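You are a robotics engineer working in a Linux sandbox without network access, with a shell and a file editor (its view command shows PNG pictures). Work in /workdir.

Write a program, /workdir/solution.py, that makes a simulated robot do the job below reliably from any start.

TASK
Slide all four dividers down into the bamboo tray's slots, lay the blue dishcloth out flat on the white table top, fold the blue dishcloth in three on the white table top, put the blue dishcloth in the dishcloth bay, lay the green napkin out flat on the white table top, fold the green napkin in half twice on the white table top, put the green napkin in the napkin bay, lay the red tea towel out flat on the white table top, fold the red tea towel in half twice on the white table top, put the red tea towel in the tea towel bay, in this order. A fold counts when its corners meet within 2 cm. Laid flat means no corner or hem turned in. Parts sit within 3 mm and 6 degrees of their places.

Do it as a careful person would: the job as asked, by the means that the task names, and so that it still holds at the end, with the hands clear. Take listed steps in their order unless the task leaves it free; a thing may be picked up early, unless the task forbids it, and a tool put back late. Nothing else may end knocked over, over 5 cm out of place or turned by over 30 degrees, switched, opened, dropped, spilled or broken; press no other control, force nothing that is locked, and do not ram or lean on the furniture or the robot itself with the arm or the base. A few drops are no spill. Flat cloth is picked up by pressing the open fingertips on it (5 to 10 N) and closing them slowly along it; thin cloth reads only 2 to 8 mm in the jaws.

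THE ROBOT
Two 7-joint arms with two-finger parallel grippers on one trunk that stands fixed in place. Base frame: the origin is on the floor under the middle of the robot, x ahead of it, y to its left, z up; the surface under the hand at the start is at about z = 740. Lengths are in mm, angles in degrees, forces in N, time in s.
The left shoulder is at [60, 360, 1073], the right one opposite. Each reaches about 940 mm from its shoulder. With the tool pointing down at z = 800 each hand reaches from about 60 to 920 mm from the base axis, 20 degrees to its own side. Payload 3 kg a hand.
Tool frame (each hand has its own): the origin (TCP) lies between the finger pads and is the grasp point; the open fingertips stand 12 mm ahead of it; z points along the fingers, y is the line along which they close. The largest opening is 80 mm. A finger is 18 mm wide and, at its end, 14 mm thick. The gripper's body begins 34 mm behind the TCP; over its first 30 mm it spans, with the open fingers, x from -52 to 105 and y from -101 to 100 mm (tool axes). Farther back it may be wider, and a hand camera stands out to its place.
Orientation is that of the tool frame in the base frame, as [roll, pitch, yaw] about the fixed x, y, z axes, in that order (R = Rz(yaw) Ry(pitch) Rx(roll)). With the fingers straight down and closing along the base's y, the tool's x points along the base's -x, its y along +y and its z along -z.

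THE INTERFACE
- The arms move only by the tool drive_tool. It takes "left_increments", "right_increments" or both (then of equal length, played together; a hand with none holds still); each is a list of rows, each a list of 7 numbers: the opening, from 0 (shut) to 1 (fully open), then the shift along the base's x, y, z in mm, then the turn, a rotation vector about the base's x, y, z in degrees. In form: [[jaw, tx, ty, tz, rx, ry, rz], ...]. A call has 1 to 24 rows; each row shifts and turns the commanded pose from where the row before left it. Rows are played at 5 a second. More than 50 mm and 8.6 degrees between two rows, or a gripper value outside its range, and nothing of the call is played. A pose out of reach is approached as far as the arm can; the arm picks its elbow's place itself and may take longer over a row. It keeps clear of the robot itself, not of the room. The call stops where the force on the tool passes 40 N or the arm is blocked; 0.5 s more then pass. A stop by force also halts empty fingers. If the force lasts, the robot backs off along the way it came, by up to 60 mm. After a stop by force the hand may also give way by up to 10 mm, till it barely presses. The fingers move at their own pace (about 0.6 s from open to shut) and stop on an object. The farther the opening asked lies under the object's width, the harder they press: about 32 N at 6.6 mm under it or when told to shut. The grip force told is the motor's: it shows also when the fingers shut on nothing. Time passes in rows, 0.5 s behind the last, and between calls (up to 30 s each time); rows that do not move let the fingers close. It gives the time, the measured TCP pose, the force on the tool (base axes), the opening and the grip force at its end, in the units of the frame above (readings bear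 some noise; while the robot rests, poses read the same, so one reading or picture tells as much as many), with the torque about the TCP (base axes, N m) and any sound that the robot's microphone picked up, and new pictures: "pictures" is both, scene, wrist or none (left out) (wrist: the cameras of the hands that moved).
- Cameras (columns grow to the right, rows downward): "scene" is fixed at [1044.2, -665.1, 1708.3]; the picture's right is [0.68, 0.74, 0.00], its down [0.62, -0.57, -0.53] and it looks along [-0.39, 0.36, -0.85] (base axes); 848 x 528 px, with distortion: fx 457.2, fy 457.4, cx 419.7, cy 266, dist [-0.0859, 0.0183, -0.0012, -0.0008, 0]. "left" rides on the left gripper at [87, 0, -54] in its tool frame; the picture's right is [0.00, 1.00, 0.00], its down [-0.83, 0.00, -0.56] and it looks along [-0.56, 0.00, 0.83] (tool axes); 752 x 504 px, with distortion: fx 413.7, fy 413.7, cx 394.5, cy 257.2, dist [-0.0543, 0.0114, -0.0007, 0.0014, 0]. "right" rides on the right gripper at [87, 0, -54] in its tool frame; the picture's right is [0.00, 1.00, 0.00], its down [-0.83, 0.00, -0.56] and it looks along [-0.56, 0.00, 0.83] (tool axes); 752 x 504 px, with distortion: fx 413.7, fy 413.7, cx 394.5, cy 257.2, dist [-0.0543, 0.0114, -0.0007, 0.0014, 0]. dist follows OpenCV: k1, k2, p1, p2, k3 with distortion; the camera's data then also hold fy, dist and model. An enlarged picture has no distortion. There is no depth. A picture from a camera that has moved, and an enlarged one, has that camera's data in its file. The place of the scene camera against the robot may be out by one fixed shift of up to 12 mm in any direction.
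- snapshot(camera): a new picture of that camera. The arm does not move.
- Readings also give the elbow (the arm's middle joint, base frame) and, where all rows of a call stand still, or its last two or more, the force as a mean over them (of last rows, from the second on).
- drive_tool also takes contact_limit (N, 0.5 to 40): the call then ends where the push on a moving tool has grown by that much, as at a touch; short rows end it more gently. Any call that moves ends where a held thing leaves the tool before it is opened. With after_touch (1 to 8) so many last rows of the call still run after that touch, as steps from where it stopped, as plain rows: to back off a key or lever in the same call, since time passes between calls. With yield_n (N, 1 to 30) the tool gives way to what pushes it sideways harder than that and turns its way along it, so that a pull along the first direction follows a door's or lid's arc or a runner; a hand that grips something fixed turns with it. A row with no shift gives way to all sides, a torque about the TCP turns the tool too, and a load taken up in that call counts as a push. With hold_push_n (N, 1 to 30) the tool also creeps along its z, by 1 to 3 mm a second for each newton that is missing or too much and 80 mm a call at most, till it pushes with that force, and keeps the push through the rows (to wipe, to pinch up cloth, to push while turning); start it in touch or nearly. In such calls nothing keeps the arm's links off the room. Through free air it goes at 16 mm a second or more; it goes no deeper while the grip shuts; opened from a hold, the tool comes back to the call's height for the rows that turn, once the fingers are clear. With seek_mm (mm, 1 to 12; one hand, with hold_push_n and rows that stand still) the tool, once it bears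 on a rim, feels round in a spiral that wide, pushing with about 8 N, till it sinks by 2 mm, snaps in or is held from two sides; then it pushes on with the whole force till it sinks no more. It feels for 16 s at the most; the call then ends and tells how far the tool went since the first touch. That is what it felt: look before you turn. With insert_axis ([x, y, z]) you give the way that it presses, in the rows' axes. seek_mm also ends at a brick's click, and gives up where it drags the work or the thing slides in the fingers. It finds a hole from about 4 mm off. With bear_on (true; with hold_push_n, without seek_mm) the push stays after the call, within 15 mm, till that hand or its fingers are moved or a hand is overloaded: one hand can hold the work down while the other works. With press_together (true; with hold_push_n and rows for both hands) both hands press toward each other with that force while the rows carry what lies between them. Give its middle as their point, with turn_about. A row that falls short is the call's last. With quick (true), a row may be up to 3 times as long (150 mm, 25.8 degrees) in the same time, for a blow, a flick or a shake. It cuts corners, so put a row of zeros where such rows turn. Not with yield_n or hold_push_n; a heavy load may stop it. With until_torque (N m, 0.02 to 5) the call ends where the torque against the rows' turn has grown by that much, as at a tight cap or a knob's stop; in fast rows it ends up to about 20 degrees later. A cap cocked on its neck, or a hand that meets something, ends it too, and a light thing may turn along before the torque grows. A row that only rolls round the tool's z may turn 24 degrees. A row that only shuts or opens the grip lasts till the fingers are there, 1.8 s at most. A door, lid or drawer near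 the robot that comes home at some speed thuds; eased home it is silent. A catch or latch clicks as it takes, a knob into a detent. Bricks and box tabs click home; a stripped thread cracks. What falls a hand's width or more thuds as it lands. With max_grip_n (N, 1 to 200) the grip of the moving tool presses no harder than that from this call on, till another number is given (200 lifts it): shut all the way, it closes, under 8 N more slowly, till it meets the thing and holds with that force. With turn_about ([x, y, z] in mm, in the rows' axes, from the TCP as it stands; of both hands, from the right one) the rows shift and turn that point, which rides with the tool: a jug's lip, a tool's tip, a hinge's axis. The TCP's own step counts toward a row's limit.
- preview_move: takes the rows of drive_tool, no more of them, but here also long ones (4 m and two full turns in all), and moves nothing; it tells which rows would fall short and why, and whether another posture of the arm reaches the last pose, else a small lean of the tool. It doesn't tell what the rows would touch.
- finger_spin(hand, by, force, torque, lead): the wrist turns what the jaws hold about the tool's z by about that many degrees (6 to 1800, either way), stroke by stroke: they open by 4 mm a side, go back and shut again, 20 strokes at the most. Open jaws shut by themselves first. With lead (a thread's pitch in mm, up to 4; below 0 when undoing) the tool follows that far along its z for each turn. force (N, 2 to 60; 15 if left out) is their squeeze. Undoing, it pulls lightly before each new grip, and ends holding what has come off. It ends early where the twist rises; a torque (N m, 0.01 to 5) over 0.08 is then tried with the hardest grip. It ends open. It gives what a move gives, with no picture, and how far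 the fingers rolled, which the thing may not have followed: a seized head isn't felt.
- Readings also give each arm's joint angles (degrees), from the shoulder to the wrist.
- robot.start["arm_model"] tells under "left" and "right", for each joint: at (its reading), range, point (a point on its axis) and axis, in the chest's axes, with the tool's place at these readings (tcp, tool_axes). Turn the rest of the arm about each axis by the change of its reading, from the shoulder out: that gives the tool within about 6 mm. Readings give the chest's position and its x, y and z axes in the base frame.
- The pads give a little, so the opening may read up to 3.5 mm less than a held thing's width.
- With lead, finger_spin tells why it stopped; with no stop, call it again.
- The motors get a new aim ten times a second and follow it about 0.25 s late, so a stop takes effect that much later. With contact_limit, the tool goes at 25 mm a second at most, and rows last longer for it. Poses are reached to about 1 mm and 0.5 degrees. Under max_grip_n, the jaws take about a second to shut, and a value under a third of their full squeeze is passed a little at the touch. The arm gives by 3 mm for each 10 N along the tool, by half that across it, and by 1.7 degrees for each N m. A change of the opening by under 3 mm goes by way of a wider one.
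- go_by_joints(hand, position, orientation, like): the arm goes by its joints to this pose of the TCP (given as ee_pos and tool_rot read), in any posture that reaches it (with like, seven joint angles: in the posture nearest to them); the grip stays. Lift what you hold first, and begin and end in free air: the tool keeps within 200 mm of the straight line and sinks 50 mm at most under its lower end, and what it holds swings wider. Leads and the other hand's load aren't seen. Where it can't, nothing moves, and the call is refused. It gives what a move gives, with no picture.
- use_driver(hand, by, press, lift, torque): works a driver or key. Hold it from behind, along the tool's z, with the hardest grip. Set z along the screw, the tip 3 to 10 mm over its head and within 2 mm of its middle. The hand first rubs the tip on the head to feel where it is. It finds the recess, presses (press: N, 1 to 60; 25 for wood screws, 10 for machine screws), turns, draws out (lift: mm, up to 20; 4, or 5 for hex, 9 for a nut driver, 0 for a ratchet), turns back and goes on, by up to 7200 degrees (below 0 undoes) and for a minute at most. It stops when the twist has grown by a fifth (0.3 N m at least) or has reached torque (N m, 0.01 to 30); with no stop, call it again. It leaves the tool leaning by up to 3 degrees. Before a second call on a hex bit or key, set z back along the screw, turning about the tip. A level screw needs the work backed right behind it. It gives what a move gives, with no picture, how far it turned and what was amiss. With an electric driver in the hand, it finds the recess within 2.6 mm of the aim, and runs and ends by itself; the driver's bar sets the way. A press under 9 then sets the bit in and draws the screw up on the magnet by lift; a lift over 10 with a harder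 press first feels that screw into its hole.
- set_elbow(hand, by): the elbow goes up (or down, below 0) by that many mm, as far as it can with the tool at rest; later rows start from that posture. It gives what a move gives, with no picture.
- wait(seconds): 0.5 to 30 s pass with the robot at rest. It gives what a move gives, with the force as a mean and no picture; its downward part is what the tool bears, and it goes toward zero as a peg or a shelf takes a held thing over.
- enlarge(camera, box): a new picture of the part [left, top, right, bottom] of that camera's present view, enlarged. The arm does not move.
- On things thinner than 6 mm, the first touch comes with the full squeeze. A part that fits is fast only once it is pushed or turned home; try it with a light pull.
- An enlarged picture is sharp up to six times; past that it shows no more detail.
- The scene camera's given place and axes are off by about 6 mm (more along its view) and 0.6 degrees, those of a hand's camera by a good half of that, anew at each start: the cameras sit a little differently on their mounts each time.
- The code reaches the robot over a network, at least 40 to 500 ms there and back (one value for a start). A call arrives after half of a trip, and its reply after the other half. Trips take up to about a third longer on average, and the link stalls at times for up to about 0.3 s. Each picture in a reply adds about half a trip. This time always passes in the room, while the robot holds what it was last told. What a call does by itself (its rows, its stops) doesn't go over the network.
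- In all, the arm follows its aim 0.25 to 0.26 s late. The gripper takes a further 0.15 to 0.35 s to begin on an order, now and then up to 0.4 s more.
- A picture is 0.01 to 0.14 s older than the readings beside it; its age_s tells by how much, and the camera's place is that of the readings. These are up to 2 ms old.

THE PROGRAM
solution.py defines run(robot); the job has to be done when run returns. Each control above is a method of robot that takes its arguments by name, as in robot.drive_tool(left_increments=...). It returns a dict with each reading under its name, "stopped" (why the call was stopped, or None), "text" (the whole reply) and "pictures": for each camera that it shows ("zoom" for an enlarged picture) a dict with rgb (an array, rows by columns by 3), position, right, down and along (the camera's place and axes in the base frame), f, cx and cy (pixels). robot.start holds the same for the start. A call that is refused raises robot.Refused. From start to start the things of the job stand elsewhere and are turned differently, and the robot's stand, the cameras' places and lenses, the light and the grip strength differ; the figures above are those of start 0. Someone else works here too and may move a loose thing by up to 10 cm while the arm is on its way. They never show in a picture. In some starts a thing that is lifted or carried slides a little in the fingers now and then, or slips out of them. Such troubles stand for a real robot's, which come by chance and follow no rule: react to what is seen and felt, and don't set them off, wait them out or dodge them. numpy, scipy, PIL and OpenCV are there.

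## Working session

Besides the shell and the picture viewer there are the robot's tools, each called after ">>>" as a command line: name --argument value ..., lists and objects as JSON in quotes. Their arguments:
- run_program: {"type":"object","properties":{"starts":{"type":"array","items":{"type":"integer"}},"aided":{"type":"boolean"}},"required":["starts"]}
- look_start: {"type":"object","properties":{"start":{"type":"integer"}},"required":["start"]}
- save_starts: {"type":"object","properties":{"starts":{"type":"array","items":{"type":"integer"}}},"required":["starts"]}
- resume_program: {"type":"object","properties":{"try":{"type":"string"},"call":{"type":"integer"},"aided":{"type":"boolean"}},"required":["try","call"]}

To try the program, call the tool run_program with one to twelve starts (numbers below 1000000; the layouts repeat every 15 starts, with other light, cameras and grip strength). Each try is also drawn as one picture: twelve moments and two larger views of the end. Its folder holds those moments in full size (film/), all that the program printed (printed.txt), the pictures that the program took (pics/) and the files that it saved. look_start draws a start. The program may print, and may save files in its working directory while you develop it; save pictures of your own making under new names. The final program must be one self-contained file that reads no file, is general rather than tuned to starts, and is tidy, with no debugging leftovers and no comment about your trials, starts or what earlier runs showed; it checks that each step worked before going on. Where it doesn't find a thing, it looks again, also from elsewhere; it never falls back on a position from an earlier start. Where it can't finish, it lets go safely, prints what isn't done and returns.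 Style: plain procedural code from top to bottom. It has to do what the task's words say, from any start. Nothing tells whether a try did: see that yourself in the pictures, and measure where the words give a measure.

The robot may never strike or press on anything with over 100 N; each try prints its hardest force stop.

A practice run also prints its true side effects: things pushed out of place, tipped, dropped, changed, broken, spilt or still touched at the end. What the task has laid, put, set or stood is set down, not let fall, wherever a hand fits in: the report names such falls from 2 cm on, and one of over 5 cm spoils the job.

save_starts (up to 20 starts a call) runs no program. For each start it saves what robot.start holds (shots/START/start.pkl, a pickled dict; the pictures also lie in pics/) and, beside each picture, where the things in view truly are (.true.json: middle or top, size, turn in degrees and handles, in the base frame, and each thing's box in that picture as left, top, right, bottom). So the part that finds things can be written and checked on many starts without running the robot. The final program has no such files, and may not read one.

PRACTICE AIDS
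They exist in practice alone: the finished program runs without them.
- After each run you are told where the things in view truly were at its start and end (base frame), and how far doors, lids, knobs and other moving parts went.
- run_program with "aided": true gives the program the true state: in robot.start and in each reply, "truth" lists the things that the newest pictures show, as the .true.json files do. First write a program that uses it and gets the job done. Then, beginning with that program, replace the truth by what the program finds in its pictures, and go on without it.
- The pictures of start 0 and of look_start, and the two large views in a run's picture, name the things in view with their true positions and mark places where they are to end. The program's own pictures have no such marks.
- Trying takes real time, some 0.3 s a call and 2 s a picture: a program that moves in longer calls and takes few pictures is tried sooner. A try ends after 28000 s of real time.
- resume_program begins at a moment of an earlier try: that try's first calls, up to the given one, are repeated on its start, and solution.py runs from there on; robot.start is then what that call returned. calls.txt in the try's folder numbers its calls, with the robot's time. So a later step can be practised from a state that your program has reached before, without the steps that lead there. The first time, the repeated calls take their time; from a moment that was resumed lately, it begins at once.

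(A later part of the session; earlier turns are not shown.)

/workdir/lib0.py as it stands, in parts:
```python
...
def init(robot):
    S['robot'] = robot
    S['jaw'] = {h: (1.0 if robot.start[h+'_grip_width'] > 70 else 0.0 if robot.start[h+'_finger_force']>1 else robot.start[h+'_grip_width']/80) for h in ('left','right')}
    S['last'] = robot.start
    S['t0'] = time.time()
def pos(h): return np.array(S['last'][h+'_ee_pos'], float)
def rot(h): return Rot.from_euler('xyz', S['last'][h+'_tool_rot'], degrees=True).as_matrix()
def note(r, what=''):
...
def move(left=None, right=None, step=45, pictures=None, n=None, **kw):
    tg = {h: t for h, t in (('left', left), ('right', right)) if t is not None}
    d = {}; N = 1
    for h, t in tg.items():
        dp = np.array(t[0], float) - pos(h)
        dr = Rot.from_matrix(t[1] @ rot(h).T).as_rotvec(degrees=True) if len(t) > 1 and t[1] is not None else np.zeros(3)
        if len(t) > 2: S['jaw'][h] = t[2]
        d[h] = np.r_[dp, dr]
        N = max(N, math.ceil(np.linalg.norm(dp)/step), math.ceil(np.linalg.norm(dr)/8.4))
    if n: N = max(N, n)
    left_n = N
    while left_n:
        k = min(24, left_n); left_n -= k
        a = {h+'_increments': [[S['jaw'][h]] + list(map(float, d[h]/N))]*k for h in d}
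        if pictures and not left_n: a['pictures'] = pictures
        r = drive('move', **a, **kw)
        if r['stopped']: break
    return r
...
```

View /workdir/tmp/m.png

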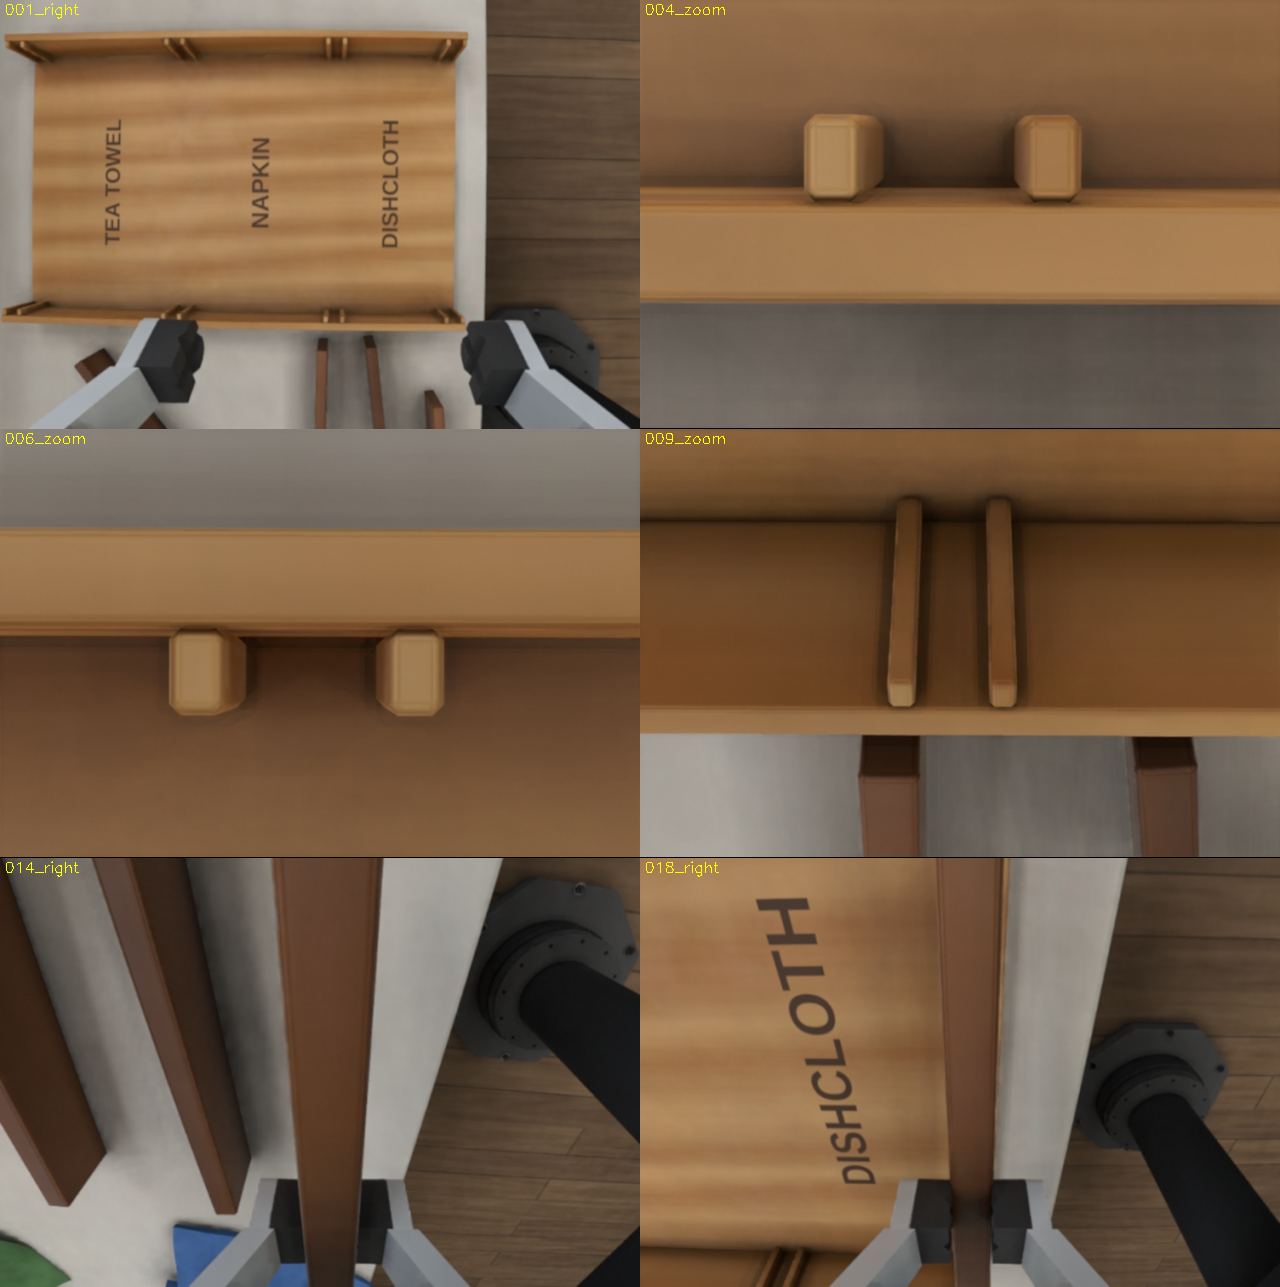

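```bash
cd /workdir; mkdir -p src; cat > src/a_motion.py <<'EOF'
import math

import cv2
import numpy as np
from scipy import ndimage, optimize
from scipy.spatial.transform import Rotation

# Lengths are in mm, angles in degrees, forces in N; places are in the robot's base frame.
HANDS = ("left", "right")
DOWN = np.diag([-1.0, 1.0, -1.0])
UP = np.array([0.0, 0.0, 1.0])
SHOULDER = {"left": np.array([60.0, 360.0, 1073.0]), "right": np.array([60.0, -360.0, 1073.0])}
CAMERA_IN_TOOL = np.array([87.0, 0.0, -54.0])
CAMERA_PITCH = 34.3
FINGERTIP = 12.0
TABLE = 740.0

state = {}


# ---------------------------------------------------------------- geometry

def unit(v):
    return np.asarray(v, float) / max(np.linalg.norm(v), 1e-9)


def heading(angle):
    return np.array([math.cos(math.radians(angle)), math.sin(math.radians(angle)), 0.0])


def bearing(v):
    return math.degrees(math.atan2(v[1], v[0]))


def wrap(angle, period=360.0):
    return (angle + period / 2) % period - period / 2


def turn(axis, angle):
    return Rotation.from_rotvec(unit(axis) * angle, degrees=True).as_matrix()


def at(p, z):
    return np.array([p[0], p[1], z], float)


def tool(yaw, lean=0.0, toward=0.0):
    """Fingers down, turned by yaw, their tips then swung by lean toward the given bearing."""
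    return turn(heading(toward - 90), lean) @ turn(UP, yaw) @ DOWN


def reach_margin(hand, p, R):
    """How much farther the arm could stretch at this tool pose."""
    flange = np.asarray(p) - 207 * R[:, 2] - SHOULDER[hand]
    along = flange @ R[:, 2]
    return 700 - math.hypot(along, np.linalg.norm(flange - along * R[:, 2]) - 88)


# ---------------------------------------------------------------- motion

def position(hand):
    return np.array(state["reply"][hand + "_ee_pos"], float)


def orientation(hand):
    return Rotation.from_euler("xyz", state["reply"][hand + "_tool_rot"], degrees=True).as_matrix()


def opening(hand):
    return state["reply"][hand + "_grip_width"]


def aim(hand):
    return state["aim"][hand]


def take_reply(reply):
    """Keep the newest readings, and hold the tracked aim of each hand close to where it really is."""
    state["reply"] = reply
    for hand in HANDS:
        p, R, jaw = aim(hand)
        miss = position(hand) - p
        twist = Rotation.from_matrix(orientation(hand) @ R.T).as_rotvec()
        gain = 1.0 if np.linalg.norm(miss) > 2.5 or np.linalg.norm(twist) > 0.02 else 0.3
        state["aim"][hand] = (p + gain * miss, Rotation.from_rotvec(gain * twist).as_matrix() @ R, jaw)
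    return reply


def way(hand, p=None, R=None, jaw=None, speed=240.0, rows=1):
    """A waypoint of one hand; what is left out stays as it is. jaw is the opening in mm."""
    return {hand: (p, R, jaw), "speed": speed, "rows": rows}


def both(*ways):
    """Waypoints of different hands, to be reached together."""
    joined = {key: value for w in ways for key, value in w.items()}
    return {**joined, "speed": min(w["speed"] for w in ways), "rows": max(w["rows"] for w in ways)}


def go(*ways, pictures=None, **options):
    """Drive through the waypoints in as few calls as possible."""
    hands = [h for h in HANDS if any(h in w for w in ways)]
    quick = any(w["speed"] > 250 for w in ways)
    now = dict(state["aim"])
    steps = []
    for w in ways:
        legs, count = {}, w["rows"]
        for h in hands:
            p, R, jaw = (now[h][i] if v is None else v for i, v in enumerate(w.get(h, (None,) * 3)))
            shift = np.asarray(p, float) - now[h][0]
            spin = Rotation.from_matrix(R @ now[h][1].T).as_rotvec(degrees=True)
            legs[h] = (shift, spin, jaw)
            count = max(count, math.ceil(np.linalg.norm(shift) * 5 / w["speed"] - 1e-6),
                        math.ceil(np.linalg.norm(spin) / (8.4 * max(1.0, w["speed"] / 250))))
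        for k in range(count):
            rows = {}
            for h, (shift, spin, jaw) in legs.items():
                p, R, old = now[h]
                jaw_now = old + (jaw - old) / (count - k)
                now[h] = (p + shift / count, Rotation.from_rotvec(spin / count, degrees=True).as_matrix() @ R, jaw_now)
                rows[h] = [min(max(jaw_now / 80, 0.0), 1.0), *map(float, shift / count), *map(float, spin / count)]
            steps.append((rows, dict(now)))
    if quick:
        options["quick"] = True
    for first in range(0, len(steps), 24):
        part = steps[first:first + 24]
        arguments = {h + "_increments": [rows[h] for rows, _ in part] for h in hands}
        if pictures and first + 24 >= len(steps):
            arguments["pictures"] = pictures
        state["aim"] = {**state["aim"], **{h: part[-1][1][h] for h in hands}}
        reply = take_reply(state["robot"].drive_tool(**arguments, **options))
        if reply["stopped"]:
            break
    return reply


def begin(robot):
    state.update(robot=robot, reply=robot.start, aim={})
    for hand in HANDS:
        shut = robot.start[hand + "_finger_force"] > 5
        state["aim"][hand] = (position(hand), orientation(hand), 0.0 if shut else min(opening(hand), 80.0))


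def camera_pose(p, yaw, tilt=0.0):
    """The tool pose that puts a hand's camera at p, looking down; tilt swings its view toward yaw."""
    R = tool(yaw, tilt - CAMERA_PITCH, yaw)
    return np.asarray(p, float) - R @ CAMERA_IN_TOOL, R
EOF
cat > dev.py <<'EOF'
"""Development helpers: loads the source parts into one namespace and logs the calls."""
import glob, time, json, os, pickle
import numpy as np, cv2
def load_src(ns, parts=None):
    for f in sorted(glob.glob('/workdir/src/*.py')):
        if parts is None or os.path.basename(f)[0] in parts:
            exec(compile(open(f).read(), f, 'exec'), ns)
class Logged:
    def __init__(s, robot):
        s.r = robot; s.start = robot.start; s.Refused = robot.Refused; s.t0 = time.time(); s.n = 0
        s.log = open('calls.log', 'w'); s.truth = robot.start.get('truth')
    def __getattr__(s, name):
        def call(**kw):
            r = getattr(s.r, name)(**kw); s.n += 1
            if r.get('truth'): s.truth = r['truth']
            opts = {k: v for k, v in kw.items() if 'increments' not in k}
            hs = [h for h in ('left', 'right') if h + '_increments' in kw]
            nrows = len(kw[hs[0] + '_increments']) if hs else 0
            line = '%d real %.0f sim %s %s rows %d %s' % (s.n, time.time() - s.t0, r.get('time'), name, nrows, opts)
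            for h in hs:
                line += ' | %s %s %s f %s w %s' % (h[0], r[h + '_ee_pos'], r[h + '_tool_rot'], r.get(h + '_mean force', r[h + '_force']), r[h + '_grip_width'])
            if hs:
                tail = r['text'].split('chest axes')[-1].split('\n', 1)
                if len(tail) > 1: line += ' || ' + tail[1].replace('\n', ' / ')[:170]
            s.log.write(line + '\n'); s.log.flush()
            return r
        return call
def things(truth, name): return [t for t in truth if t['name'] == name]
def load(f):
    c = json.load(open(f[:-4] + '.json'))
    c = {k: (np.array(v) if isinstance(v, list) else v) for k, v in c.items()}
    c['rgb'] = cv2.imread(f)[..., ::-1].copy()
    return c
EOF
cat > solution.py <<'EOF'
import sys
sys.path.insert(0, '/workdir')
import dev
dev.load_src(globals(), 'a')
SLOTS = [-240.5, -113.5, 59.5, 240.0]
rng = np.random.default_rng(1)
def truth_tray(robot):
    a = dev.things(robot.truth, 'dishcloth bay')[0]['top']; b = dev.things(robot.truth, 'tea towel bay')[0]['top']
    a, b = np.array(a), np.array(b)
    return a + unit(b - a) * 177, bearing(b - a)
def insert(c, yaw, grip):
    h = 'right'; u = heading(yaw); v = heading(yaw + 90); roll = 15
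    R0 = tool(yaw + 90); R1 = tool(yaw + 90, roll, yaw)
    edge = -6 * u - grip * UP
    def pose(du, dv, z, R):
        return at(c + (du - 6) * u + dv * v, z) - R @ R0.T @ edge
    go(way(h, pose(3, -3, 805, R1), R1), way(h, pose(3, -3, 790, R1), speed=60))
    go(way(h, rows=4), hold_push_n=2.5)
    z0 = position(h)[2]; e0 = position(h) + R1 @ R0.T @ edge
    go(way(h, aim(h)[0] + 6 * v, rows=6), hold_push_n=2.5)
    z1 = position(h)[2]
    go(way(h, aim(h)[0] - 6 * u, rows=6), hold_push_n=2.5)
    z2 = position(h)[2]
    e = aim(h)[0] + R1 @ R0.T @ edge
    ws = []
    for k in (12, 9, 6, 3, 0):
        R = tool(yaw + 90, k, yaw); ws.append(way(h, e - R @ R0.T @ edge, R))
    go(*ws, hold_push_n=3)
    z3 = position(h)[2]
    r = go(way(h, at(aim(h)[0], 743 + grip), speed=25), contact_limit=8, pictures='both')
    print('edge at first touch', e0 - c, 'z', z0, z1, z2, z3, position(h)[2])
def run(robot):
    robot = dev.Logged(robot); begin(robot); h = 'right'
    c, yaw = truth_tray(robot)
    go(way(h, *camera_pose([700, -480, 1230], 0, 15), speed=400), way('left', *camera_pose([600, 250, 1250], 0, 15), speed=400), pictures='both')
    go(way(h, *camera_pose([720, c[1] + 20, 1160], 90), speed=400), pictures='wrist')
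    go(way(h, *camera_pose([780, c[1], 1160], 180), speed=400), pictures='wrist')
    for i in range(4):
        go(way(h, *camera_pose([720, c[1] + 20, 1160], 90), jaw=80, speed=400), pictures='both')
        c, yaw = truth_tray(robot)
        print('tray', c, yaw, [(d['centre'], d['yaw'], d['tilt']) for d in dev.things(robot.truth, 'tray divider')])
        go(way(h, *camera_pose([560, c[1] + 350, 1170], 90), speed=400), pictures='both')
        if i == 0: go(way(h, *camera_pose([760, c[1] + 350, 1170], 90), speed=400), pictures='both')
        divs = sorted([d for d in dev.things(robot.truth, 'tray divider') if d['centre'][1] > c[1] + 200], key=lambda d: d['centre'][0])
        d = divs[0]; p = at(d['centre'], 768); a = d['yaw'] % 180
        go(way(h, *camera_pose(at(p, 1090), a), speed=400), pictures='wrist')
        lean = next(l for l in range(0, 40, 2) if reach_margin(h, p, tool(a, l, a - 90)) > 0)
        R = tool(a, lean, a - 90)
        go(way(h, p - 70 * R[:, 2], R, 26 + lean), pictures='both')
        d = min(dev.things(robot.truth, 'tray divider'), key=lambda d: np.linalg.norm(d['centre'] - p))
        if np.linalg.norm(at(d['centre'], 768) - p) > 2:
            print('moved', p, d); p = at(d['centre'], 768); a = d['yaw'] % 180; R = tool(a, lean, a - 90)
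            go(way(h, p - 70 * R[:, 2], R))
        go(way(h, p, speed=120), way(h, jaw=0))
        print('grip', lean, opening(h))
        if lean:
            go(way(h, p + 15 * UP), way(h, [680, p[1] + 20, 783], tool(90)), way(h, [680, p[1] + 20, 772], speed=50))
            go(way(h, [680, p[1] + 20, 760], speed=20), contact_limit=4)
            go(way(h, jaw=24)); p = at(aim(h)[0], 768)
            go(way(h, p), way(h, jaw=0)); a = 90
        s = c + SLOTS[i] * heading(yaw)
        go(way(h, p + 65 * UP, speed=150), way(h, at(s, 833), tool(yaw + 90)), pictures='wrist')
        err = rng.uniform(-1.5, 1.5, 2); print('err', err)
        insert(s + at(err, 0), yaw + rng.uniform(-.2, .2), 28)
        print([(d['centre'], d['yaw'], d['tilt']) for d in dev.things(robot.truth, 'tray divider')])
        if i == 2:
            go(way(h, aim(h)[0] + [-175, 0, 1.5], speed=100))
        go(way(h, jaw=30), way(h, rows=1), way(h, aim(h)[0] + 70 * UP))
    go(way(h, *camera_pose([600, c[1] + 20, 1160], 90), jaw=80, speed=400), pictures='both')
    c, yaw = truth_tray(robot); s = c + SLOTS[2] * heading(yaw)
    go(way(h, at(s, 840), tool(yaw + 90), 30), way(h, at(s, 775), speed=120), way(h, jaw=0))
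    go(way(h, aim(h)[0] + [175, 0, 0], speed=100))
    go(way(h, jaw=30), way(h, rows=1), way(h, aim(h)[0] + 70 * UP))
    go(way(h, *camera_pose([720, c[1] + 20, 1160], 90), jaw=80, speed=400), pictures='both')
EOF
cat > ti.sh <<'EOF'
#!/bin/bash
for r in "$@"; do echo "== $r"; cat $r/printed.txt | cut -c1-250; done
EOF
chmod +x ti.sh
```

```text
(no output)
```

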